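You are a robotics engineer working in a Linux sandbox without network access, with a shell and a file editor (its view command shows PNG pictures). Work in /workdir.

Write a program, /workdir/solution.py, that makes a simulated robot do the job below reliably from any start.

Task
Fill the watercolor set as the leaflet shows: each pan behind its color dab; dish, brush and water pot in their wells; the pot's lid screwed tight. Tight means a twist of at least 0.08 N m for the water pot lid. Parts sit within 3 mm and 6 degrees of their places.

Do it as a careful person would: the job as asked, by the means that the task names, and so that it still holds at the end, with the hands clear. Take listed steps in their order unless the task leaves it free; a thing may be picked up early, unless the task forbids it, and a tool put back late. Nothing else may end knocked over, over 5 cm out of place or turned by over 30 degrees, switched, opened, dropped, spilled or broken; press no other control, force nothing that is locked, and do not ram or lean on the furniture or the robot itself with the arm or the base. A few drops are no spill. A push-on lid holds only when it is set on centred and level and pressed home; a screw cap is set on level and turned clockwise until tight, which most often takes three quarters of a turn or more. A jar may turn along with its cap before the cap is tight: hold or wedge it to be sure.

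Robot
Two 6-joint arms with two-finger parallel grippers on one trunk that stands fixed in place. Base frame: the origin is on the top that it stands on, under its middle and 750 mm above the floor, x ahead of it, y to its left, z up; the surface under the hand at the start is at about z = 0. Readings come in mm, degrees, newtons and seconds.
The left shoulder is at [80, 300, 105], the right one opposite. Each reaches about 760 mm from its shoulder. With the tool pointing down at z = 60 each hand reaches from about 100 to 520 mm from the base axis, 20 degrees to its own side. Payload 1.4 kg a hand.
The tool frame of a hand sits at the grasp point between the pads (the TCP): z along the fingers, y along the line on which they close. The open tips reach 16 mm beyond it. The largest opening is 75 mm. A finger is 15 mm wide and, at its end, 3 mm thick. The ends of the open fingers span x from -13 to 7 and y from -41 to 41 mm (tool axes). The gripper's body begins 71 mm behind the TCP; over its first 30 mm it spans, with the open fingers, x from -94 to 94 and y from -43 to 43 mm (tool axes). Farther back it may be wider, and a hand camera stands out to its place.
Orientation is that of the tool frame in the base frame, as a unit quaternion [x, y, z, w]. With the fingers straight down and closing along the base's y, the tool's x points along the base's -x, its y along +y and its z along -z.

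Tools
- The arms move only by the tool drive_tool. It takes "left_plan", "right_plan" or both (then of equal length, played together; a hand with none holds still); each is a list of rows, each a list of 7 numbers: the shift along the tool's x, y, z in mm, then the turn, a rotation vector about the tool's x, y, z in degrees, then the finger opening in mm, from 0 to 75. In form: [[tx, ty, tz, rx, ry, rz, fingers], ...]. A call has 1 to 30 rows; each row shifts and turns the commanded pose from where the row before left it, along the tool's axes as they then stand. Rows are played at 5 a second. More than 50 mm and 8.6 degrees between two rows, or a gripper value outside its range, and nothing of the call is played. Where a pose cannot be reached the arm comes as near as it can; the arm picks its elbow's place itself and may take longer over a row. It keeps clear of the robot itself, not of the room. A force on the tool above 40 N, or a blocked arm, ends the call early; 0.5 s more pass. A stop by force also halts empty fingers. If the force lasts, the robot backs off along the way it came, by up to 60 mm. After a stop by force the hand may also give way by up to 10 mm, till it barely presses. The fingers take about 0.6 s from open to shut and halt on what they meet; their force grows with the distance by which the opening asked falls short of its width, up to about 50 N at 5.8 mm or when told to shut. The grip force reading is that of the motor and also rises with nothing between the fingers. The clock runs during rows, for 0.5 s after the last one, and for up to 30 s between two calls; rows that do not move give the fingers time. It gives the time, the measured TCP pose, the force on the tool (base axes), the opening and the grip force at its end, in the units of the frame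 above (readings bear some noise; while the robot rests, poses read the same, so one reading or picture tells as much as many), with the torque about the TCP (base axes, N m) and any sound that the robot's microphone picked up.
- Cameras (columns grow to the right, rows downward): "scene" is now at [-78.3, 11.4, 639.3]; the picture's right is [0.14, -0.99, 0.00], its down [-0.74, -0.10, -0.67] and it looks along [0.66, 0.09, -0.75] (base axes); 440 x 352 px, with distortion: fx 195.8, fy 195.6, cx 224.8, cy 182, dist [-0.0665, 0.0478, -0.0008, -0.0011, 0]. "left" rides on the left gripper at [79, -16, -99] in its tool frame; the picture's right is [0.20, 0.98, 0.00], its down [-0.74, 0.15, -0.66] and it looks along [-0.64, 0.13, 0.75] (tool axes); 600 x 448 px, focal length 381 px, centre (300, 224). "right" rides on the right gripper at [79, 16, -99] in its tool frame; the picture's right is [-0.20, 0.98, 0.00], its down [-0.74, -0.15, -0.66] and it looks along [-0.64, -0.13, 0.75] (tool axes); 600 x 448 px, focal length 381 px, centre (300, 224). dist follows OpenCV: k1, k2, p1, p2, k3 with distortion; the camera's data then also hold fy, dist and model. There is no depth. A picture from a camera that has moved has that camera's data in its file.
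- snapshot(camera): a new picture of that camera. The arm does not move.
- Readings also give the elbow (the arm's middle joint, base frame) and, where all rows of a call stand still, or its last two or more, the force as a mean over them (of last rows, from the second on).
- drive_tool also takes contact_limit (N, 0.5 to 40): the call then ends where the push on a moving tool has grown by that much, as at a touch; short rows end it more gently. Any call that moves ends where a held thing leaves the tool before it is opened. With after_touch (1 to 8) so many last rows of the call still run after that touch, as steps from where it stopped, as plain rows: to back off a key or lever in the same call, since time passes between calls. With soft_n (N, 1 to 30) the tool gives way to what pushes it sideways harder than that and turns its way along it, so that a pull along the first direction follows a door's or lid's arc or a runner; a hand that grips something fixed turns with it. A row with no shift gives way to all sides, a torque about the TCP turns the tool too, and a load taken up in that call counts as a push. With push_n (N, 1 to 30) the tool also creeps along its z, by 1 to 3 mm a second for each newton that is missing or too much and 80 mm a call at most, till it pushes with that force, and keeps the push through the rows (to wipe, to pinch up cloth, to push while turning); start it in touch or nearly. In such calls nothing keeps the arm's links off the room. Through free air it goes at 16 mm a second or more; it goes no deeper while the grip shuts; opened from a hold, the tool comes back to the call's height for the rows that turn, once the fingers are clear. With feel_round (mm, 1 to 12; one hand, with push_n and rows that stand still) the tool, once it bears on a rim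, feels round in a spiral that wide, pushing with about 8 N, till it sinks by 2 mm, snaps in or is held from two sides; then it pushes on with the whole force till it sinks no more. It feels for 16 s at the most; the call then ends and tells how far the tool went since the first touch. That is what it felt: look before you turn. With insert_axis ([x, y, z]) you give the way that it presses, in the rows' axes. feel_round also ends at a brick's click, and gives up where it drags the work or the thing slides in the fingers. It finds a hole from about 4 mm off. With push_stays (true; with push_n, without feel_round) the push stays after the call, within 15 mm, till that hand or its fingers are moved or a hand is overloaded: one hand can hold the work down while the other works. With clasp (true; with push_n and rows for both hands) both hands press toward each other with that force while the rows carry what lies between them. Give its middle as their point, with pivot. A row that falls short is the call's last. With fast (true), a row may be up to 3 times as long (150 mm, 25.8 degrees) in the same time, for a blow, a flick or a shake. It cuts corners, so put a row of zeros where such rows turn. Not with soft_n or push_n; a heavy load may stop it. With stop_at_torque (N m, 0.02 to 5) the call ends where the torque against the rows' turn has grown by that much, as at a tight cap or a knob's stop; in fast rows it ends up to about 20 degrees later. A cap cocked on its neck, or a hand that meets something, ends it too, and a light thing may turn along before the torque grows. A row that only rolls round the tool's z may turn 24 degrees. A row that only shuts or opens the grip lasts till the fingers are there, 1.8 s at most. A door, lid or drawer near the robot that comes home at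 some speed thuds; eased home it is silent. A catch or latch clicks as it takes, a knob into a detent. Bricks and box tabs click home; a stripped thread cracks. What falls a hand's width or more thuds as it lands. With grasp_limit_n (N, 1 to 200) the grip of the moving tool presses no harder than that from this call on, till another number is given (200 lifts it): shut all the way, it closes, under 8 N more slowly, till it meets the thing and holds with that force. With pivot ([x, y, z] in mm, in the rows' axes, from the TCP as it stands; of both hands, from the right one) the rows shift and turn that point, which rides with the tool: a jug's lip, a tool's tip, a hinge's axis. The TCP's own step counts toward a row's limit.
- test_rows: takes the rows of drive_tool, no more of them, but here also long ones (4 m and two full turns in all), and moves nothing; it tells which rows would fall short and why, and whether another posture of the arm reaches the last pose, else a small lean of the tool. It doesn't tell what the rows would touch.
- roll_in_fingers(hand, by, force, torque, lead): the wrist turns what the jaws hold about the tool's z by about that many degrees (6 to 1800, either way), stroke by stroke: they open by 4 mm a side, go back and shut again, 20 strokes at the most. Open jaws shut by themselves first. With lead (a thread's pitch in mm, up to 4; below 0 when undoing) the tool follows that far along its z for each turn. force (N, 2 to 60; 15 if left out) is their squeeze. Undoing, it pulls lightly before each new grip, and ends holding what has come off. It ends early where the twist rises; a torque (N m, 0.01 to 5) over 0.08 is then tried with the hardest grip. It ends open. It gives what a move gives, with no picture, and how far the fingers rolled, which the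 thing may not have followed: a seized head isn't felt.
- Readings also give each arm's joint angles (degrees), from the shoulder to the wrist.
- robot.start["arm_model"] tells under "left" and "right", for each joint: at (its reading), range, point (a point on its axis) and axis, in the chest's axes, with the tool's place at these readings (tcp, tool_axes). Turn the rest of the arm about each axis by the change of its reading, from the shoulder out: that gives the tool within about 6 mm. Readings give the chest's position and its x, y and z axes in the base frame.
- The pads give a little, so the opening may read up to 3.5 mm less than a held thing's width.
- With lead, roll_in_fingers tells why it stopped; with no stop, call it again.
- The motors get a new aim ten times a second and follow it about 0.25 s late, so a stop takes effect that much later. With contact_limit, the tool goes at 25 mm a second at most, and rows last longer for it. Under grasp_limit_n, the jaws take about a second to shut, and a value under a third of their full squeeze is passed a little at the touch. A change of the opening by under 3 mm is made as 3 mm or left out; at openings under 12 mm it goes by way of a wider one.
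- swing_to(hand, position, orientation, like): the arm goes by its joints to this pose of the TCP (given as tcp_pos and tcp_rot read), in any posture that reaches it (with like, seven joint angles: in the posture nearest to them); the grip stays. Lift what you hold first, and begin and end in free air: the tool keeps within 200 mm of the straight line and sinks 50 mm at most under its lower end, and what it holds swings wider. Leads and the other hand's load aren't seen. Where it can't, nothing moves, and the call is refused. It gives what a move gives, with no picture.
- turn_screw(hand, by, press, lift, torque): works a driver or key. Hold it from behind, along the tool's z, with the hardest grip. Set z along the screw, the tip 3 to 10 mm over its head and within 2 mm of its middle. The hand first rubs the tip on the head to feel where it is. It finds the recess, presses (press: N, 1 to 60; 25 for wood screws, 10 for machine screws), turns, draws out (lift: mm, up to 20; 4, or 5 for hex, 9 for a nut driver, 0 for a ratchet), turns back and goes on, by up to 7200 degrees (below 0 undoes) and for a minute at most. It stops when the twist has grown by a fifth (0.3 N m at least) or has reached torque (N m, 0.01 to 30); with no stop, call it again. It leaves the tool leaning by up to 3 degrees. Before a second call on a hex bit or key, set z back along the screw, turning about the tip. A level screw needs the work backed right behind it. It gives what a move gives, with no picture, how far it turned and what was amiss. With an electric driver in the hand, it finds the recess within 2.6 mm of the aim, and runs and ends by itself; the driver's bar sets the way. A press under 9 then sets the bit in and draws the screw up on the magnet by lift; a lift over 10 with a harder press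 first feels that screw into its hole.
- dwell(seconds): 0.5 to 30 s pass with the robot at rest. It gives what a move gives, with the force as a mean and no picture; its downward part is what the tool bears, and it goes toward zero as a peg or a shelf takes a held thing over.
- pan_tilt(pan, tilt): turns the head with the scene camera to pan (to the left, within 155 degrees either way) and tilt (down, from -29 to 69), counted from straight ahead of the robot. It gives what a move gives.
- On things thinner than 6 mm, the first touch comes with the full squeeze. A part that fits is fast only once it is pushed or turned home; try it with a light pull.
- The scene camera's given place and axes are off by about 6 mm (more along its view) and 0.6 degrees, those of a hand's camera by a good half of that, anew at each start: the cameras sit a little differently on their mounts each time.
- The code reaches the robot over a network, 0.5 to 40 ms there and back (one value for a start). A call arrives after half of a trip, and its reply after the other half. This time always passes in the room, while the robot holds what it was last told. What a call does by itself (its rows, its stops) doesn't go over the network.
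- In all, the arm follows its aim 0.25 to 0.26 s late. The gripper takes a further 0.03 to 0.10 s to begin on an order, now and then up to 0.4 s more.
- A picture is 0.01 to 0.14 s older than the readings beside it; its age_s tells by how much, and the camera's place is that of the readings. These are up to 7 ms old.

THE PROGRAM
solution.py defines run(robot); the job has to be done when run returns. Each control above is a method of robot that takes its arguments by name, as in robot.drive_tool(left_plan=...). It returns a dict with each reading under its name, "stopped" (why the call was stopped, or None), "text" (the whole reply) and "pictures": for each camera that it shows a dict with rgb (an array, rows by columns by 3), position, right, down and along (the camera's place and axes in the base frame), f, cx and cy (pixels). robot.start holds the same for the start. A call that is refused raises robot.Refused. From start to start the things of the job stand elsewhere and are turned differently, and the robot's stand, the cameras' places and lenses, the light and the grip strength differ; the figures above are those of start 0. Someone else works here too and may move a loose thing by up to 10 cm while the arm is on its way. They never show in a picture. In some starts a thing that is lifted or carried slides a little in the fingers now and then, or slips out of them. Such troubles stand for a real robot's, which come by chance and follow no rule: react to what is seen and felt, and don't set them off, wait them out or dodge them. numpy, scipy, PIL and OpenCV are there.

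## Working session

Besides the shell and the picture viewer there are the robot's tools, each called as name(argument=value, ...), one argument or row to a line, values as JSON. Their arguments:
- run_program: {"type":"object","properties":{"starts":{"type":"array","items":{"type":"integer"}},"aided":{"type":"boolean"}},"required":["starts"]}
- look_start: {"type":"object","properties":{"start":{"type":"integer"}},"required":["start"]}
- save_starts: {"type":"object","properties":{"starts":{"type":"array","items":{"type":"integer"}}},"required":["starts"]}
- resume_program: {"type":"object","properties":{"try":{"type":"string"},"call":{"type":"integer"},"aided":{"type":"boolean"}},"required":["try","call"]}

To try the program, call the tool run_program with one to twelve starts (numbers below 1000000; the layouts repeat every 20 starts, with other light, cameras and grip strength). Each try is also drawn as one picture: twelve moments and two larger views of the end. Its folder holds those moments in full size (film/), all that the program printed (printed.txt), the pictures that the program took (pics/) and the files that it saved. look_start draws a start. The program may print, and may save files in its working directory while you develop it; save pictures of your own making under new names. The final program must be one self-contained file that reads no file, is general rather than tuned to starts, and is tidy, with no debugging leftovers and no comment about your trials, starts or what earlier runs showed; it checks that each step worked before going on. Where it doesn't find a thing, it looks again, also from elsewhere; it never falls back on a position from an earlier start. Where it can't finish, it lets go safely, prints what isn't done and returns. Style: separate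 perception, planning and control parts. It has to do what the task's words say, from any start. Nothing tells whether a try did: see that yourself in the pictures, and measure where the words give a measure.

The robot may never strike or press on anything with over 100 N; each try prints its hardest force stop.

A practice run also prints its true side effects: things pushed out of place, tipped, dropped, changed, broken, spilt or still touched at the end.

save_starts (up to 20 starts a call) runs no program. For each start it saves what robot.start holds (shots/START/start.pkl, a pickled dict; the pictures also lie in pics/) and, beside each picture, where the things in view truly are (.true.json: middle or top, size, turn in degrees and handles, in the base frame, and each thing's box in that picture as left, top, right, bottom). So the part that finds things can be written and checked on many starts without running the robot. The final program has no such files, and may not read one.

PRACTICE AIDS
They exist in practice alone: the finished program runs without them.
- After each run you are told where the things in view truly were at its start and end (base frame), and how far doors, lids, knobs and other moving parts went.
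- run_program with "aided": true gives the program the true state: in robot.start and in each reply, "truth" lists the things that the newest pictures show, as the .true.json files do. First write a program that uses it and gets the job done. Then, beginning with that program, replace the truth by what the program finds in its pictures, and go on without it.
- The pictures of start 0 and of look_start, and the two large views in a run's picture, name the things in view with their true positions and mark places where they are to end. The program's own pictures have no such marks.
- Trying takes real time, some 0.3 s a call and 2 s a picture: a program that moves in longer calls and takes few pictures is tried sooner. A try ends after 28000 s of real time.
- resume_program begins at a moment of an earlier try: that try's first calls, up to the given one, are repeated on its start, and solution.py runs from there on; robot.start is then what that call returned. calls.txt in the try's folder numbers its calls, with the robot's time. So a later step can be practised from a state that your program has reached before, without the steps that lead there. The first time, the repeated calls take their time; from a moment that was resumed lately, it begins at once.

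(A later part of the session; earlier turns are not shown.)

View /workdir/v/a.png

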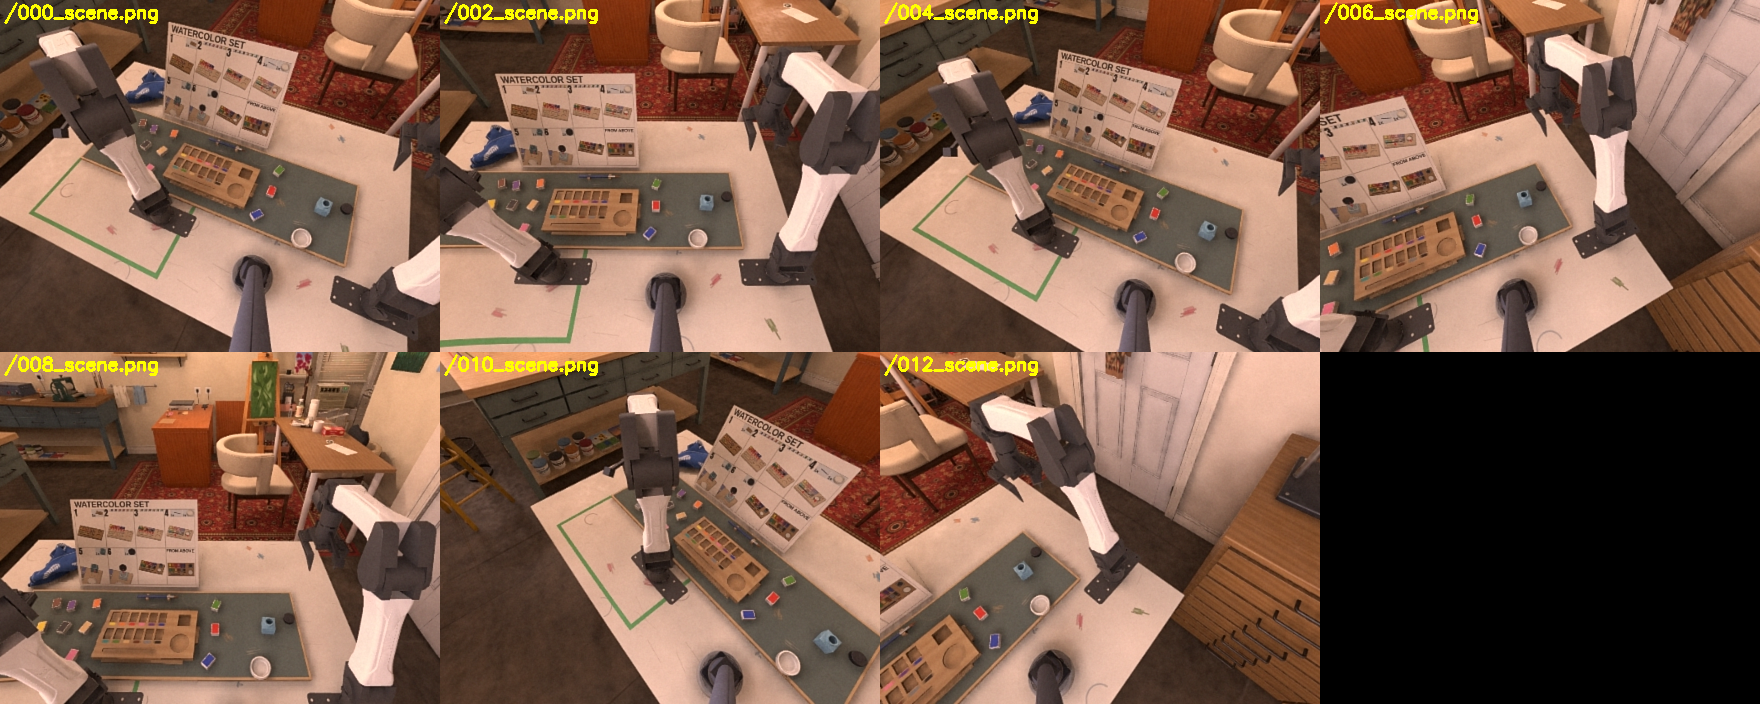

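```bash
cd /workdir; ls; ls src dev; wc -l src/*.py; cp dev/cfg.py dev/cfg_drop.py; cat dev/cfg.py
```

```text
dev
pics
runs
shots
solution.py
src
start0
v
dev:
V.pkl
V2.pkl
__pycache__
ba.py
ba2.py
base.py
cfg.py
cols.pkl
dbg.py
devtrace.py
ds.py
ed.py
ef.py
f1.py
f2.py
g1.py
g2.py
ke.py
ke2.py
ke2f.py
ke3.py
ke4.py
kin.py
meas.py
meas2.py
meas3.py
meas4.py
meas5.py
mont.py
pb.py
pb2.py
pb3.py
sm.sh
sol.py
t1.py
t10.py
t11.py
t12.py
t13.py
t14.py
t15.py
t16.py
t17.py
t2.py
t3.py
t4.py
t5.py
t6.py
t7.py
t8.py
t9.py
t_br.py
t_cal.py
t_cal2.py
t_cal3.py
t_det.py
t_fake.py
t_kin.py
tones.pkl
txt.py
views.pkl
wrapper.py

src:
build.py
p0_head.py
p1_edges.py
p2_kin.py
p3_marks.py
p4_shapes.py
p5_scene.py
p6_plan.py
p7_arm.py
p8_job.py
     4 src/build.py
   150 src/p0_head.py
   261 src/p1_edges.py
   158 src/p2_kin.py
    94 src/p3_marks.py
   315 src/p4_shapes.py
   204 src/p5_scene.py
   314 src/p6_plan.py
   183 src/p7_arm.py
   360 src/p8_job.py
  2043 total
# practice only: lets go of loads on the way, to rehearse the recovery
import sol, devtrace
from sol import *
from devtrace import log,G
def main(robot):
    rng=np.random.default_rng(int(abs(robot.start['left_tcp_pos'][0]*1000+robot.start['right_tcp_pos'][1]*77)))
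    old=Job.carry; count={}
    def carry(job,arm,frame):
        name=arm.load.shape.name; p=0.45 if name=='pan' else 0.75
        far=np.linalg.norm(frame[:3,3]-arm.load_pose[:3,3])>45
        if far and count.get(name,0)<(6 if name=='pan' else 1) and rng.random()<p:
            count[name]=count.get(name,0)+1
            route=job.planner.route(arm,frame@inverse(arm.held),arm.gap)
            k=int(np.clip(len(route)*rng.uniform(0.35,1.0),1,len(route)-1))
            plan=[arm.calibration.reading_for(t) for t in route[:k+1]]
            real=arm.robot
            class R:
                def drive_tool(s,**kw):
                    key=arm.hand+'_plan'; rows=kw[key]
                    if rows[-1][:6]==[0]*6:
                        for r in rows[-3:]: r[6]=min(arm.load_width()+5,75)
                    return real.drive_tool(**kw)
            arm.robot=R(); arm.drive(plan); arm.robot=real
            log('TESTDROP',name,'at',arm.load_pose[:3,3]); arm.drive([],0)
            raise Setback('test drop')
        return old(job,arm,frame)
    Job.carry=carry
    sol.run(robot)
```

```bash
cd /workdir; cat src/p0*.py src/p3*.py
```

```text
"""Fill the watercolor set: pans, brush, dish, water pot and the pot's lid.

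All work is done in the *set frame*: its origin lies on the table under the middle of the wooden
holder, x points away from the robot, y to the left and z up. Lengths are in mm, angles in degrees.
The arms' readings are several degrees off, so each hand camera picture of the holder or the board
also calibrates its arm.
"""
import itertools
from dataclasses import dataclass, field
from typing import NamedTuple

import cv2
import numpy as np
from scipy.ndimage import gaussian_filter1d
from scipy.optimize import linear_sum_assignment
from scipy.spatial import ConvexHull
from scipy.spatial.transform import Rotation

# ======================================================================================
# Dimensions of the set and of the hand
# ======================================================================================

BOARD_MIDDLE, BOARD_HALF, BOARD_TOP, BOARD_RIM = np.array([20.0, 0.0]), np.array([135.0, 440.0]), 12.0, 6.1
REST_MIDDLE, REST_HALF, REST_FLOOR, REST_TOP = (124.5, 0.0), (8.5, 39.0), 19.0, 25.0  # the brush's two rests
HOLDER_HALF, HOLDER_TOP = np.array([70.0, 135.0]), 30.0
PAN_WELLS = [(x, 112.0 - 29.0 * k) for x in (46.0, -6.0) for k in range(6)]  # in the leaflet's order
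PAN_WELL_HALF = (16.33, 11.33)
DAB_OFFSET, DAB_HALF = -22.5, (4.0, 9.8)
BRUSH_WELL, BRUSH_WELL_HALF = (-51.9, 40.0), (4.35, 71.5)
DISH_WELL, DISH_WELL_RADIUS = (-29.9, -94.1), 26.4
POT_WELL, POT_WELL_HALF = (38.1, -98.1), (18.33, 18.33)
PAN_WELL_DEPTH, BRUSH_WELL_DEPTH, DISH_WELL_DEPTH, POT_WELL_DEPTH = 6.0, 4.7, 5.0, 12.0
LID_DEPTH, LID_TRAVEL, LID_LEAD = 8.0, 4.3, 3.0  # how far the tight lid reaches down the neck, and how far it screws
LEAFLET_FOOT, LEAFLET_LEAN = 166.0, 24.0

FULL_OPENING = 75.0
# A finger's outline as its camera sees it (tool axes; y counts outward from the jaw's face).
FINGER_OUTLINE = np.array([[6.03, 22.35, -48.0], [5.74, 7.61, -12.24], [5.68, 2.69, 15.58],
                           [4.39, 0.25, 16.03], [-7.62, -0.35, 13.05], [-68.0, 3.08, -55.0]])
# A finger's cross-sections: z, far x, inner y, outer y.
FINGER_SECTIONS = [(16.0, -6.5, 0.0, 2.7), (-12.0, -30.0, 1.0, 7.6), (-50.0, -64.0, 3.0, 23.0),
                   (-66.0, -76.0, 3.5, 25.0)]
FINGER_NEAR_X = 6.0


# ======================================================================================
# Geometry
# ======================================================================================

X_AXIS, Y_AXIS, UP = np.eye(3)


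def turn(vector):
    """Rotation matrix of a rotation vector in degrees."""
    return cv2.Rodrigues(np.radians(np.asarray(vector, float)))[0]


def turn_vector(matrix):
    return np.degrees(Rotation.from_matrix(matrix).as_rotvec())


def pose(position=(0, 0, 0), rotation=None):
    result = np.eye(4)
    result[:3, 3] = position
    if rotation is not None:
        result[:3, :3] = rotation
    return result


def flat_pose(x, y, z, yaw=0.0):
    return pose((x, y, z), turn((0, 0, yaw)))


def inverse(frame):
    return np.linalg.inv(frame)


def place_points(frame, points):
    return np.asarray(points, float) @ frame[:3, :3].T + frame[:3, 3]


def shifted(frame, shift):
    """The frame (or stack of frames) moved along the outer axes."""
    result = np.array(frame)
    result[..., :3, 3] += shift
    return result


def nudged(frame, twist):
    """The frame shifted by twist[:3] and turned about its own origin by twist[3:] (outer axes)."""
    return pose(frame[:3, 3] + twist[:3], turn(twist[3:]) @ frame[:3, :3])


def twist_between(start, end):
    """The twist for which nudged(start, twist) is end."""
    return np.r_[end[:3, 3] - start[:3, 3], turn_vector(end[:3, :3] @ start[:3, :3].T)]


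def apart(first, second):
    """Distance and angle between two poses."""
    twist = twist_between(first, second)
    return np.linalg.norm(twist[:3]), np.linalg.norm(twist[3:])


def unit(vector):
    vector = np.asarray(vector, float)
    return vector / np.maximum(np.linalg.norm(vector, axis=-1, keepdims=True), 1e-9)


def angle_between(first, second):
    return np.degrees(np.arccos(np.clip(unit(first) @ unit(second), -1, 1)))


def pointing_down(yaw, pitch=0.0, roll=0.0):
    """Tool rotation with the fingers down, the camera looking toward yaw, the fingers pitched that way."""
    return turn((0, 0, yaw)) @ turn((0, -pitch, 0)) @ turn((roll, 0, 0)) @ np.diag([-1.0, 1.0, -1.0])


def spread(*deviations):
    """Covariance of independent values with these standard deviations."""
    return np.diag(np.square(np.concatenate([np.atleast_1d(d) for d in deviations]).astype(float)))


def box_corners(half, bottom, top):
    return np.array(list(itertools.product((-half[0], half[0]), (-half[1], half[1]), (bottom, top))), float)


def cylinder_corners(radius, bottom, top):
    angles = np.radians(np.arange(0, 360, 22.5))
    return np.array([(radius * np.cos(a), radius * np.sin(a), z) for a in angles for z in (bottom, top)])


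def finger_pieces(gap):
    """Corners of the convex pieces of both fingers, in the tool frame."""
    pieces = []
    for side in (1, -1):
        rings = [[(x, side * (gap / 2 + y), z) for x in (FINGER_NEAR_X, far) for y in (inner, outer)]
                 for z, far, inner, outer in FINGER_SECTIONS]
        pieces += [np.array(lower + upper) for lower, upper in zip(rings, rings[1:])]
    return pieces


def ground_height(x, y):
    """Height of what a part would rest on at these places."""
    tops = ((BOARD_MIDDLE, BOARD_HALF, BOARD_TOP), ((0, 0), HOLDER_HALF, HOLDER_TOP),
            (REST_MIDDLE, (3, REST_HALF[1]), REST_FLOOR))
    return np.max([top * ((np.abs(x - middle[0]) < half[0]) & (np.abs(y - middle[1]) < half[1]))
                   for middle, half, top in tops], axis=0)



# ======================================================================================
# Perception: the holder, the board and the fingers as landmarks
# ======================================================================================

def holder_edges():
    pieces = [rectangle_edges((0, 0), HOLDER_HALF, HOLDER_TOP, -WOODIER, 9),
              rectangle_edges(BRUSH_WELL, BRUSH_WELL_HALF, HOLDER_TOP, WOODIER, 8),
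              rectangle_edges(POT_WELL, POT_WELL_HALF, HOLDER_TOP, WOODIER, 5),
              ring_edges(DISH_WELL, DISH_WELL_RADIUS, HOLDER_TOP, WOODIER, 30)]
    for x, y in PAN_WELLS:
        pieces.append(rectangle_edges((x, y), PAN_WELL_HALF, HOLDER_TOP, WOODIER, 8, corner=3))
        pieces.append(rectangle_edges((x + DAB_OFFSET, y), DAB_HALF, HOLDER_TOP, ANY_CHANGE, 9, corner=3.2))
    return Edges.join(pieces)


LANDMARKS = Edges.join([holder_edges(),
                        rectangle_edges(BOARD_MIDDLE, BOARD_HALF - BOARD_RIM, BOARD_TOP + 0.3, WOODIER, 9)])
HOLDER_SOLID = Solid(box_corners(HOLDER_HALF, 0, HOLDER_TOP), -0.5)


def find_holder(data):
    """The set frame in the base frame as the head camera shows it, or None: wood amid the board's green."""
    cell, xs, ys = 4, np.arange(-60.0, 760, 4), np.arange(-720.0, 720, 4)
    ground = np.stack([*np.meshgrid(xs, ys, indexing="ij"), np.full((len(xs), len(ys)), HOLDER_TOP - 5)], axis=-1)
    local = (ground - data["position"]) @ np.array([data["right"], data["down"], data["along"]]).T
    lens = np.array([[data["f"], 0, data["cx"]], [0, data.get("fy", data["f"]), data["cy"]], [0, 0, 1]])
    pixels = cv2.projectPoints(local.reshape(-1, 3), np.zeros(3), np.zeros(3), lens, data.get("dist"))[0]
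    pixels = np.where(local[..., 2:] > 100, pixels.reshape(*ground.shape[:2], 2), -1).astype(np.float32)
    red, green, blue = np.log(cv2.remap(data["rgb"], pixels, None, cv2.INTER_LINEAR) + 8.0).transpose(2, 0, 1)
    wood = np.clip((red - blue - 0.2) / 0.2, 0, 1) * np.clip((red - green - 0.05) / 0.1, 0, 1)
    cloth = np.clip((green - red + 0.06) / 0.06, 0, 1) * (green > 3.3) * (green < 5.1)

    best = (0.0, None)
    window = np.stack(np.meshgrid(*[np.arange(-50, 51) * cell] * 2, indexing="ij"), axis=-1)
    for yaw in range(-30, 31, 3):
        beyond = np.abs(window @ turn((0, 0, yaw))[:2, :2]) - HOLDER_HALF
        inside, around = beyond.max(axis=-1) < 0, (beyond.max(axis=-1) > 8) & (beyond.max(axis=-1) < 36)
        score = (cv2.filter2D(wood - cloth, -1, inside / inside.sum(), borderType=cv2.BORDER_CONSTANT)
                 .clip(0) * cv2.filter2D(cloth - wood, -1, around / around.sum(), borderType=cv2.BORDER_CONSTANT))
        i, j = np.unravel_index(score.argmax(), score.shape)
        if score[i, j] > best[0]:
            best = (score[i, j], flat_pose(xs[i], ys[j], 0, yaw))
    return best[1] if best[0] > 0.3 else None


def finger_edges(gap, eye):
    counts, spans = (10, 12, 2, 4, 16), ((0.25, 0.92), (0.08, 0.95), (0.35, 0.65), (0.25, 0.85), (0.04, 0.6))
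    outwards = ((0, 1, 0), (0, 1, 0), (0, 0, 1), (0, -1, 0), (0, -1, 0))
    pieces = []
    for side in (1, -1):
        outline = (FINGER_OUTLINE + (0, gap / 2, 0)) * (1, side, 1)
        shown = 5 if gap / 2 - side * eye[1] > 6 else 3
        pieces += [line_edges(outline[i], outline[i + 1], np.multiply(outwards[i], (1, side, 1)), BRIGHTER,
                              counts[i], spans[i]) for i in range(shown)]
    return Edges.join(pieces)


def find_mount(shots, nominal):
    """The camera's pose in the frame of the fingers, from pairs of picture data and finger opening."""
    views = [(Picture(data, nominal), lambda eye, gap=gap: finger_edges(gap, eye)) for data, gap in shots]
    shifts = np.array(list(itertools.product(np.arange(-9, 9.1, 1.5), repeat=3)))
    scores = 0
    for picture, model in views:
        edges = model(picture.eye)
        pixels = picture.project(edges.points[:, None] + shifts)
        scores = scores + picture.match(pixels, picture.trace(edges)[1], edges.change)
    fit = fit_edges(views, pose(shifts[scores.argmax()]), spread([3] * 3, [0.25] * 3), expected=np.eye(4))
    return inverse(fit.pose) @ nominal


def locate(picture, doubt, solids):
    """Fits the landmarks to a picture whose camera pose is this doubtful; the fit's pose is the set's."""
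    landmarks = LANDMARKS.select(in_sight(LANDMARKS.points, picture.eye, solids))
    views = [(picture, lambda eye: landmarks)]
    edges = landmarks.select(picture.shows(landmarks.points))
    if len(edges.points) < 15:
        return Fit(np.eye(4), np.zeros((6, 6)), 0.0, 0.0, 0)
    middle = picture.on_plane(picture.project(edges.points).mean(axis=0), HOLDER_TOP)
    twists = np.random.default_rng(0).multivariate_normal(np.zeros(6), doubt, 40)
    guesses = [nudged(np.eye(4), twist) for twist in twists]
    shifts = np.array([picture.project(place_points(guess, middle)) - picture.project(middle) for guess in guesses])
    radius = min(3 * shifts.std(axis=0).max(), 110)
    fits = [fit_edges(views, np.eye(4), doubt, (10, 6, 3, 2))]
    if radius > 12 and (fits[0].support < 0.8 or radius > 30):
        few, starts = edges.select(slice(None, None, 1 + len(edges.points) // 150)), []
        for guess, shift in list(zip(guesses, shifts))[:int(radius / 2)]:
            guess = picture.swing(place_points(guess, middle), -shift) @ guess
            shift, score = picture.best_shift(few.placed(guess), radius, 4)
            starts.append((score, picture.swing(middle, shift) @ guess))
        starts.sort(key=lambda start: -start[0])
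        fits += [fit_edges(views, start, doubt, (14, 12, 10, 6, 3, 2), np.eye(4)) for _, start in starts[:8]]
    return max(fits, key=lambda fit: fit.support)
```

```bash
cd /workdir; cat src/p1*.py src/p2*.py
```

```text
# ======================================================================================
# Perception: pictures and edge fitting
# ======================================================================================

ANY_CHANGE = np.zeros(3)
BRIGHTER = unit([0.3, 0.59, 0.11])
WOODIER = unit([0.8, 0.5, 0.15])
WHITER = unit([0.45, 0.6, 0.66])
YELLOWER = unit([0.5, 0.55, -0.65])


class Edges(NamedTuple):
    """Points on a model's edges, each with the edge's direction, a vector toward the edge's outer
    side and the color change expected toward that side."""
    points: np.ndarray
    along: np.ndarray
    outward: np.ndarray
    change: np.ndarray

    @staticmethod
    def join(pieces):
        return Edges(*(np.concatenate(column) for column in zip(*pieces)))

    def select(self, keep):
        return Edges(*(column[keep] for column in self))

    def placed(self, frame):
        rotation = frame[:3, :3].T
        return Edges(place_points(frame, self.points), self.along @ rotation, self.outward @ rotation, self.change)


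def line_edges(start, end, outward, change, count, span=(0.08, 0.92)):
    start, end = np.asarray(start, float), np.asarray(end, float)
    points = start + np.linspace(*span, count)[:, None] * (end - start)
    return Edges(points, *(np.tile(np.asarray(v, float), (count, 1)) for v in (unit(end - start), outward, change)))


def rectangle_edges(middle, half, z, change, spacing, corner=1.5):
    pieces = []
    for axis, side in itertools.product((0, 1), (1, -1)):
        outward, along = side * np.eye(3)[axis], np.eye(3)[1 - axis]
        centre, reach = np.r_[middle, z] + outward * half[axis], half[1 - axis] - corner
        count = max(2, int(2 * reach / spacing) + 1)
        pieces.append(line_edges(centre - along * reach, centre + along * reach, outward, change, count, (0, 1)))
    return Edges.join(pieces)


def ring_edges(middle, radius, z, change, count):
    angles = np.linspace(0, 2 * np.pi, count, endpoint=False)
    outward = np.c_[np.cos(angles), np.sin(angles), np.zeros(count)]
    return Edges(np.r_[middle, z] + radius * outward, np.cross(UP, outward), outward, np.tile(change, (count, 1)))


def box_silhouette(half, bottom, top, eye, change, spacing):
    """The edges that bound an upright box as it is seen from eye."""
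    middle, half = np.array([0, 0, (bottom + top) / 2]), np.r_[half, (top - bottom) / 2]
    pieces = []
    for (i, j, k), a, b in itertools.product(((0, 1, 2), (0, 2, 1), (1, 2, 0)), (1, -1), (1, -1)):
        if (a * (eye - middle)[i] > half[i]) != (b * (eye - middle)[j] > half[j]):
            outward = a * np.eye(3)[i] + b * np.eye(3)[j]
            centre, along = middle + outward * half, np.eye(3)[k] * half[k]
            count = max(2, int(2 * half[k] / spacing))
            pieces.append(line_edges(centre - along, centre + along, outward, change, count, (0.12, 0.88)))
    return Edges.join(pieces)


def cone_sides(radii, heights, eye, change, count):
    """The two lines that bound a cylinder or a slim cone as it is seen from eye."""
    offset = np.arccos(np.clip(radii[0] / max(np.hypot(*eye[:2]), 1e-6), -1, 1))
    pieces = []
    for angle in np.arctan2(eye[1], eye[0]) + np.array([offset, -offset]):
        outward = np.array([np.cos(angle), np.sin(angle), 0])
        start, end = (outward * r + UP * z for r, z in zip(radii, heights))
        pieces.append(line_edges(start, end, outward, change, count))
    return Edges.join(pieces)


def cylinder_silhouette(radius, bottom, top, eye, change, count):
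    pieces = [cone_sides((radius, radius), (bottom, top), eye, change, 2)]
    for z, side in ((top, 1), (bottom, -1)):
        ring = ring_edges((0, 0), radius, z, change, count)
        wall_seen = ring.outward @ eye > radius
        ring = ring._replace(outward=ring.outward + side * UP)
        pieces.append(ring.select(wall_seen != (side * (eye[2] - z) > 0)))
    return Edges.join(pieces)


class Solid:
    """A convex body that hides what lies behind it."""

    def __init__(self, corners, margin):
        planes = np.unique(ConvexHull(corners).equations.round(6), axis=0)
        self.normals, self.offsets = planes[:, :3], planes[:, 3] - margin

    def hides(self, points, eye):
        start, rate = self.normals @ eye + self.offsets, (points - eye) @ self.normals.T
        crossing = -start / np.where(np.abs(rate) < 1e-9, 1e-9, rate)
        enters = np.where(rate < 0, crossing, 0).max(axis=1)
        leaves = np.where(rate >= 0, crossing, 1).min(axis=1)
        return enters < leaves


def in_sight(points, eye, solids):
    seen = np.ones(len(points), bool)
    for solid in solids:
        seen &= ~solid.hides(points, eye)
    return seen


def sample(image, pixels):
    """The image's values at these pixels (an array whose last axis holds column and row)."""
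    grid = pixels.reshape(len(pixels), -1, 2).astype(np.float32)
    values = [cv2.remap(image, grid[i:i + 30000], None, cv2.INTER_LINEAR, borderMode=cv2.BORDER_REPLICATE)
              for i in range(0, len(grid), 30000)]
    return np.concatenate(values).reshape(*pixels.shape[:-1], -1)


class Picture:
    """A hand camera's picture with the camera's pose and the bodies that block its view."""
    BODY_ROW = 385  # the gripper's body fills the rows from here on

    def __init__(self, data, camera):
        self.rgb = data["rgb"].astype(np.float32)
        self.size = np.array(self.rgb.shape[1::-1])
        self.focal, self.centre = data["f"], np.array([data["cx"] - 0.5, data["cy"] - 1.0])
        self.camera = camera
        self.blockers = []
        self._slopes = None

    @property
    def eye(self):
        return self.camera[:3, 3]

    def project(self, points):
        local = (points - self.eye) @ self.camera[:3, :3]
        depth = np.maximum(local[..., 2:], 1.0)
        return local[..., :2] / depth * self.focal + self.centre

    def on_plane(self, pixels, height):
        """Where the rays through these pixels meet the level plane at this height."""
        pixels = np.asarray(pixels, float)
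        rays = np.concatenate([(pixels - self.centre) / self.focal, np.ones(pixels.shape[:-1] + (1,))], axis=-1)
        rays = rays @ self.camera[:3, :3].T
        return self.eye + rays * (height - self.eye[2]) / np.minimum(rays[..., 2:], -1e-3)

    def swing(self, point, shift):
        """The turn about the eye that moves a point by this many pixels."""
        ray = self.camera[:3, :3] @ np.r_[(self.project(point) + shift - self.centre) / self.focal, 1]
        return pose(self.eye, turn(np.degrees(np.cross(unit(point - self.eye), unit(ray))))) @ pose(-self.eye)

    def within(self, pixels, border=4):
        return ((pixels >= border) & (pixels <= (self.size[0] - 1 - border, self.BODY_ROW))).all(axis=-1)

    def shows(self, points, border=4):
        shown = self.within(self.project(points), border) & ((points - self.eye) @ self.camera[:3, 2] > 20)
        shown[shown] = in_sight(points[shown], self.eye, self.blockers)
        return shown

    def trace(self, edges):
        """Pixels of the edge points, and the edges' normals in the picture."""
        pixels = self.project(edges.points)
        normals = unit(self.project(edges.points + 0.2 * edges.along) - pixels)[:, ::-1] * (1, -1)
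        outward = self.project(edges.points + 0.2 * edges.outward) - pixels
        return pixels, normals * np.where((normals * outward).sum(axis=1, keepdims=True) < 0, -1, 1)

    def crossings(self, pixels, normals, change, reach):
        """Offsets and strengths of the three best edges that cross each normal within reach."""
        steps = np.arange(-reach - 2, reach + 2.01, 0.5)
        sideways = (normals[:, ::-1] * (1, -1))[:, None, None] * np.arange(-1.5, 2)[:, None]
        profile = sample(self.rgb, (pixels[:, None] + normals[:, None] * steps[:, None])[:, :, None] + sideways)
        strength = edge_strength(2 * gaussian_filter1d(profile.mean(axis=2), 1.3, axis=1, order=1), change)
        before, here, after = strength[:, :-2], strength[:, 1:-1], strength[:, 2:]
        peaks = np.where((here > before) & (here >= after) & (np.abs(steps[1:-1]) <= reach), here, 0)
        offsets = steps[1:-1] + 0.25 * (before - after) / np.minimum(before - 2 * here + after, -1e-6)
        best = np.argsort(-peaks, axis=1)[:, :3]
        return np.take_along_axis(offsets, best, 1), np.take_along_axis(peaks, best, 1)

    def match(self, pixels, normals, change):
        """How well blurred edges bear out each of many placements; pixels is points x placements x 2."""
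        if self._slopes is None:
            smooth = cv2.GaussianBlur(self.rgb, (0, 0), 2.0)
            self._slopes = [cv2.Sobel(smooth, -1, *order, scale=0.125) for order in ((1, 0), (0, 1))]
        slope = sum(sample(self._slopes[k], pixels) * normals[:, None, k:k + 1] for k in (0, 1))
        strength = edge_strength(slope, change)
        return (strength / (np.abs(strength) + 5) * self.within(pixels)).sum(axis=0)

    def best_shift(self, edges, radius, step):
        """The shift in the picture that lays these edges best on those seen, and its score."""
        pixels, normals = self.trace(edges)
        offsets = np.arange(-(radius // step), radius // step + 1) * float(step)
        shifts = np.array(list(itertools.product(offsets, offsets)))
        scores = self.match(pixels[:, None] + shifts, normals, edges.change)
        return shifts[scores.argmax()], scores.max()

    def color_at(self, points):
        """Median color over those of the points that the picture shows, or None if they are too few."""
        shown = self.shows(points)
        if shown.sum() < min(12, 0.5 * len(points)):
            return None
        return np.median(sample(self.rgb, self.project(points[shown])), axis=0)


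def edge_strength(slope, change):
    """Color slopes (points x places x 3) measured along the expected change, or by size if none is."""
    directed = np.einsum("npc,nc->np", slope, change.astype(slope.dtype))
    return np.where(change.any(axis=1)[:, None], directed, np.linalg.norm(slope, axis=2))


class Fit(NamedTuple):
    pose: np.ndarray
    information: np.ndarray  # what the pictures alone tell about a twist of the pose
    support: float           # share of the visible edge points that lie on an edge
    weakest: float           # the same share among the edges that face the least supported way
    count: int               # how many edge points were visible


def fit_edges(views, start, covariance, reaches=(8, 4, 2), expected=None):
    """Moves a model from start until its edges lie on those in the pictures.

    views holds pairs of a picture and a function that gives the model's edges as seen from a point
    of the model's frame. covariance tells how far the pose may lie from expected (or start).
    """
    current, expected = start, start if expected is None else expected
    prior = np.linalg.inv(covariance)
    for reach in reaches:
        found = []
        for picture, model in views:
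            edges = model(place_points(inverse(current), picture.eye))
            edges = edges.select(picture.shows(place_points(current, edges.points)))
            if len(edges.points):
                pixels, normals = picture.trace(edges.placed(current))
                offsets, strengths = picture.crossings(pixels, normals, edges.change, reach)
                places = (pixels * normals).sum(axis=1, keepdims=True) + offsets
                found.append((picture, edges.points, normals, places, np.clip((strengths - 2) / 10, 0, 1)))
        if not found:
            return Fit(start, np.zeros((6, 6)), 0.0, 0.0, 0)
        for scale in np.maximum(reach / np.linspace(2, 4, 4), 0.6):
            rates, misses, trust = map(np.concatenate, zip(*(edge_misses(current, scale, *f) for f in found)))
            weighted = rates.T * trust / (1 + (misses / scale) ** 2) ** 2 / (0.7 * scale) ** 2
            information = weighted @ rates
            pull = weighted @ misses + prior @ twist_between(current, expected)
            current = nudged(current, np.linalg.solve(information + prior, pull))
    support = np.minimum(4 * trust, 1) * np.exp(-(misses / 1.1) ** 2)
    normals = np.concatenate([f[2] for f in found])
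    alike = normals @ normals.T > 0.85
    weakest = np.min((alike @ support + 2 * support.mean()) / (alike.sum(axis=1) + 2))
    return Fit(current, information, float(support.mean()), float(weakest), len(misses))


def edge_misses(frame, scale, picture, points, normals, places, trust):
    """For each edge point: how its pixel follows a twist, and miss and trust of its likeliest crossing."""
    points = place_points(frame, points)
    misses = places - (picture.project(points) * normals).sum(axis=1, keepdims=True)
    choice = np.arange(len(points)), (trust / (1 + (misses / scale) ** 2) ** 2).argmax(axis=1)
    local = (points - picture.eye) @ picture.camera[:3, :3]
    depth = np.maximum(local[:, 2:], 1.0)
    slope = np.c_[normals, -(normals * local[:, :2]).sum(axis=1, keepdims=True) / depth] * picture.focal / depth
    slope = slope @ picture.camera[:3, :3].T
    return np.c_[slope, np.radians(np.cross(points - frame[:3, 3], slope))], misses[choice], trust[choice]


# ======================================================================================
# Perception: where the hands truly are
# ======================================================================================

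class Chain:
    """The nominal kinematics of one arm in the base frame: a yaw joint, three pitch joints, a
    sideways wrist joint and a roll joint."""

    def __init__(self, model, chest):
        used = [i for i, (low, high) in enumerate(model["range"]) if high > low]
        self.used = used
        self.home, self.limits = np.array(model["at"])[used], np.array(model["range"])[used]
        self.points, self.axes = np.array(model["point"])[used] + chest, unit(np.array(model["axis"])[used])
        tool_axes = Rotation.from_matrix(np.array(model["tool_axes"]).T).as_matrix()
        self.tool = pose(np.array(model["tcp"]) + chest, tool_axes)
        self.foot = self.points[0]

        self.straight = np.r_[0, self.home[1:4], 90, 0]
        tool, points, axes = self.forward(self.straight)
        wrist = points[5] + axes[5] * ((points[4] - points[5]) @ axes[5])
        self.wrist_in_tool = place_points(inverse(tool), wrist)
        planar = [complex(p[0] - self.foot[0], p[2]) for p in (*points[1:4], wrist)]
        self.shoulder, self.links = planar[0], np.diff(planar)
        self.signs = np.sign([axes[0][2], axes[4] @ np.cross(tool[:3, 2], Y_AXIS), axes[5] @ tool[:3, 2]])

    def forward(self, joints):
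        """The tool's pose, and a point on and the direction of each joint's axis."""
        moved, points, axes = np.eye(4), [], []
        for point, axis, angle in zip(self.points, self.axes, joints - self.home):
            points.append(place_points(moved, point))
            axes.append(moved[:3, :3] @ axis)
            rotation = turn(axis * angle)
            moved = moved @ pose(point - rotation @ point, rotation)
        return moved @ self.tool, np.array(points), np.array(axes)

    def solve(self, tools):
        """Joint angles for a stack of tool poses, and by how many degrees each keeps within reach."""
        wrist = tools[..., :3, :3] @ self.wrist_in_tool + tools[..., :3, 3]
        heading = np.arctan2(wrist[..., 1] - self.foot[1], wrist[..., 0] - self.foot[0])
        ahead = np.stack([np.cos(heading), np.sin(heading), 0 * heading], axis=-1)
        aside = np.cross(UP, ahead)
        fingers = tools[..., :3, 2]
        last = np.angle((fingers * ahead).sum(-1) + 1j * fingers[..., 2])
        sideways = np.arcsin(np.clip((fingers * aside).sum(-1), -1, 1))
        level = unit(np.cross(aside, fingers))
        roll = np.arctan2(-(level * tools[..., :3, 1]).sum(-1), (level * tools[..., :3, 0]).sum(-1))

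        radius = ((wrist - self.foot) * ahead).sum(-1)
        upper, fore, short = np.abs(self.links)
        span = radius + 1j * wrist[..., 2] - short * np.exp(1j * last) - self.shoulder
        length = np.clip(np.abs(span), 1.0, upper + fore - 0.01)
        first = np.angle(span) + np.arccos(np.clip((upper**2 + length**2 - fore**2) / (2 * upper * length), -1, 1))
        second = np.angle(span - upper * np.exp(1j * first))
        pitches = np.angle(self.links * np.exp(-1j * np.stack([first, second, last], axis=-1)))
        turns = np.stack([heading, sideways, roll], axis=-1) * self.signs
        joints = self.straight + np.degrees(np.concatenate(
            [turns[..., :1], np.diff(pitches, axis=-1, prepend=0), turns[..., 1:]], axis=-1))
        room = np.minimum(joints - self.limits[:, 0], self.limits[:, 1] - joints).min(axis=-1)
        return joints, np.minimum.reduce([room, (upper + fore - np.abs(span) - 4) / 2, (radius - 110) / 4,
                                          self._keeps_off(tools) / 3])

    def _keeps_off(self, tools):
        """How far the hand keeps off the arm's own foot, the trunk and the other arm's foot."""
        checks = (((79, 0, -99), self.foot[:2], 86), ((0, 0, -110), (0, 0), 130),
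                  (self.wrist_in_tool, self.foot[:2] * (1, -1), 150))
        return np.min([np.linalg.norm((tools @ np.r_[point, 1])[..., :2] - column, axis=-1) - least
                       for point, column, least in checks], axis=0)


class Calibration:
    """A Kalman filter for the errors between an arm's readings and its hand's true pose."""
    BASE, OFFSET, SAG, TOOL, WANDER = slice(0, 6), slice(6, 12), slice(12, 18), slice(18, 24), slice(24, 30)
    WANDER_SPREAD = spread([0.5] * 3, [0.1] * 3)
    JITTER = spread([0] * 24, [0.15] * 3, [0.05] * 3)
    LINK_MASSES = (1.5, 1.0, 0.5, 0.4, 0.7)

    def __init__(self, chain, base):
        self.chain, self.base = chain, base
        self.state = np.zeros(30)
        self.state[self.SAG] = (0, 0.06, 0.22, 0.3, 0.6, 0)
        self.covariance = spread([14, 14, 4, 1, 1, 1.5], [0.5, 0.7, 1.2, 2.5, 1.5, 2.5],
                                 [0.01, 0.04, 0.2, 0.3, 0.5, 0.01], [0.7] * 3, [0.15] * 3, [0.5] * 3, [0.1] * 3)

    def _loads(self, tool, points, axes):
        """The torque of gravity about each joint, in N m."""
        middles = [(points[1] + points[2]) / 2, (points[2] + points[3]) / 2, points[4], points[5],
                   place_points(tool, (-30, 0, -110))]
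        loads = np.zeros(6)
        for link, (middle, mass) in enumerate(zip(middles, self.LINK_MASSES), start=2):
            loads[:link] += (axes[:link] * np.cross(middle - points[:link], (0, 0, -0.00981 * mass))).sum(axis=1)
        return loads

    def _foot_frame(self):
        foot = pose(self.chain.foot)
        return nudged(self.base @ foot, self.state[self.BASE]) @ inverse(foot)

    def _model(self, reading):
        joints = self.chain.solve(reading)[0]
        nominal, points, axes = self.chain.forward(joints)
        loads = self._loads(nominal, points, axes)
        bent, points, axes = self.chain.forward(joints + self.state[self.OFFSET] + self.state[self.SAG] * loads)
        base = self._foot_frame()
        tool = base @ bent @ inverse(nominal) @ reading @ nudged(np.eye(4), self.state[self.TOOL])
        return nudged(tool, self.state[self.WANDER]), place_points(base, points), axes @ base[:3, :3].T, loads

    def true_pose(self, reading):
        return self._model(reading)[0]

    def reading_for(self, tool):
        """What the arm reads when its tool truly has this pose."""
        reading = inverse(self._foot_frame()) @ tool
        for _ in range(4):
            reading = reading @ inverse(self.true_pose(reading)) @ tool
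        return reading

    def rough_reading(self, near):
        """Frames (left, right) for which left @ tool @ right is about the reading for poses like near."""
        twist = twist_between(inverse(self.base) @ near, self.reading_for(near))
        return shifted(inverse(self.base), twist[:3]), pose(rotation=turn(twist[3:] @ near[:3, :3]))

    def _rates(self, reading):
        """How a twist of the hand about the set frame's origin follows from a change of the state."""
        tool, points, axes, loads = self._model(reading)

        def rigid(origin, directions):
            return np.block([[directions, np.radians(np.cross(origin, directions.T)).T],
                             [np.zeros((3, 3)), directions]])

        joints = np.vstack([np.radians(np.cross(points, axes)).T, axes.T])
        return np.hstack([rigid(points[0], np.eye(3)), joints, joints * loads,
                          rigid(tool[:3, 3], tool[:3, :3]), rigid(tool[:3, 3], np.eye(3))])

    def doubt(self, reading):
        """Covariance of the hand's pose, as a twist about the set frame's origin."""
        rates = self._rates(reading)
        return rates @ (self.covariance + self.JITTER) @ rates.T

    def moved(self, distance):
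        """Lets the small errors that the model does not explain drift with the way travelled."""
        keep = np.ones(30)
        keep[self.WANDER] = np.exp(-distance / 80)
        self.state *= keep
        self.covariance *= np.outer(keep, keep)
        self.covariance[self.WANDER, self.WANDER] += (1 - keep[-1] ** 2) * self.WANDER_SPREAD

    def learn(self, reading, found, information):
        """Takes in the tool pose that an edge fit found, beginning at the predicted pose and its doubt."""
        def miss():
            return twist_between(np.eye(4), found @ inverse(self.true_pose(reading)))

        before, pull = self.state, np.linalg.solve(self.doubt(reading), miss())
        for _ in range(3):
            rates = self._rates(reading)
            gain = self.covariance @ rates.T @ np.linalg.inv(np.eye(6) + information @ self.doubt(reading))
            self.state = before + gain @ (information @ (miss() + rates @ (self.state - before)) + pull)
        self.covariance -= gain @ information @ rates @ self.covariance
        self.covariance = (self.covariance + self.covariance.T) / 2
```

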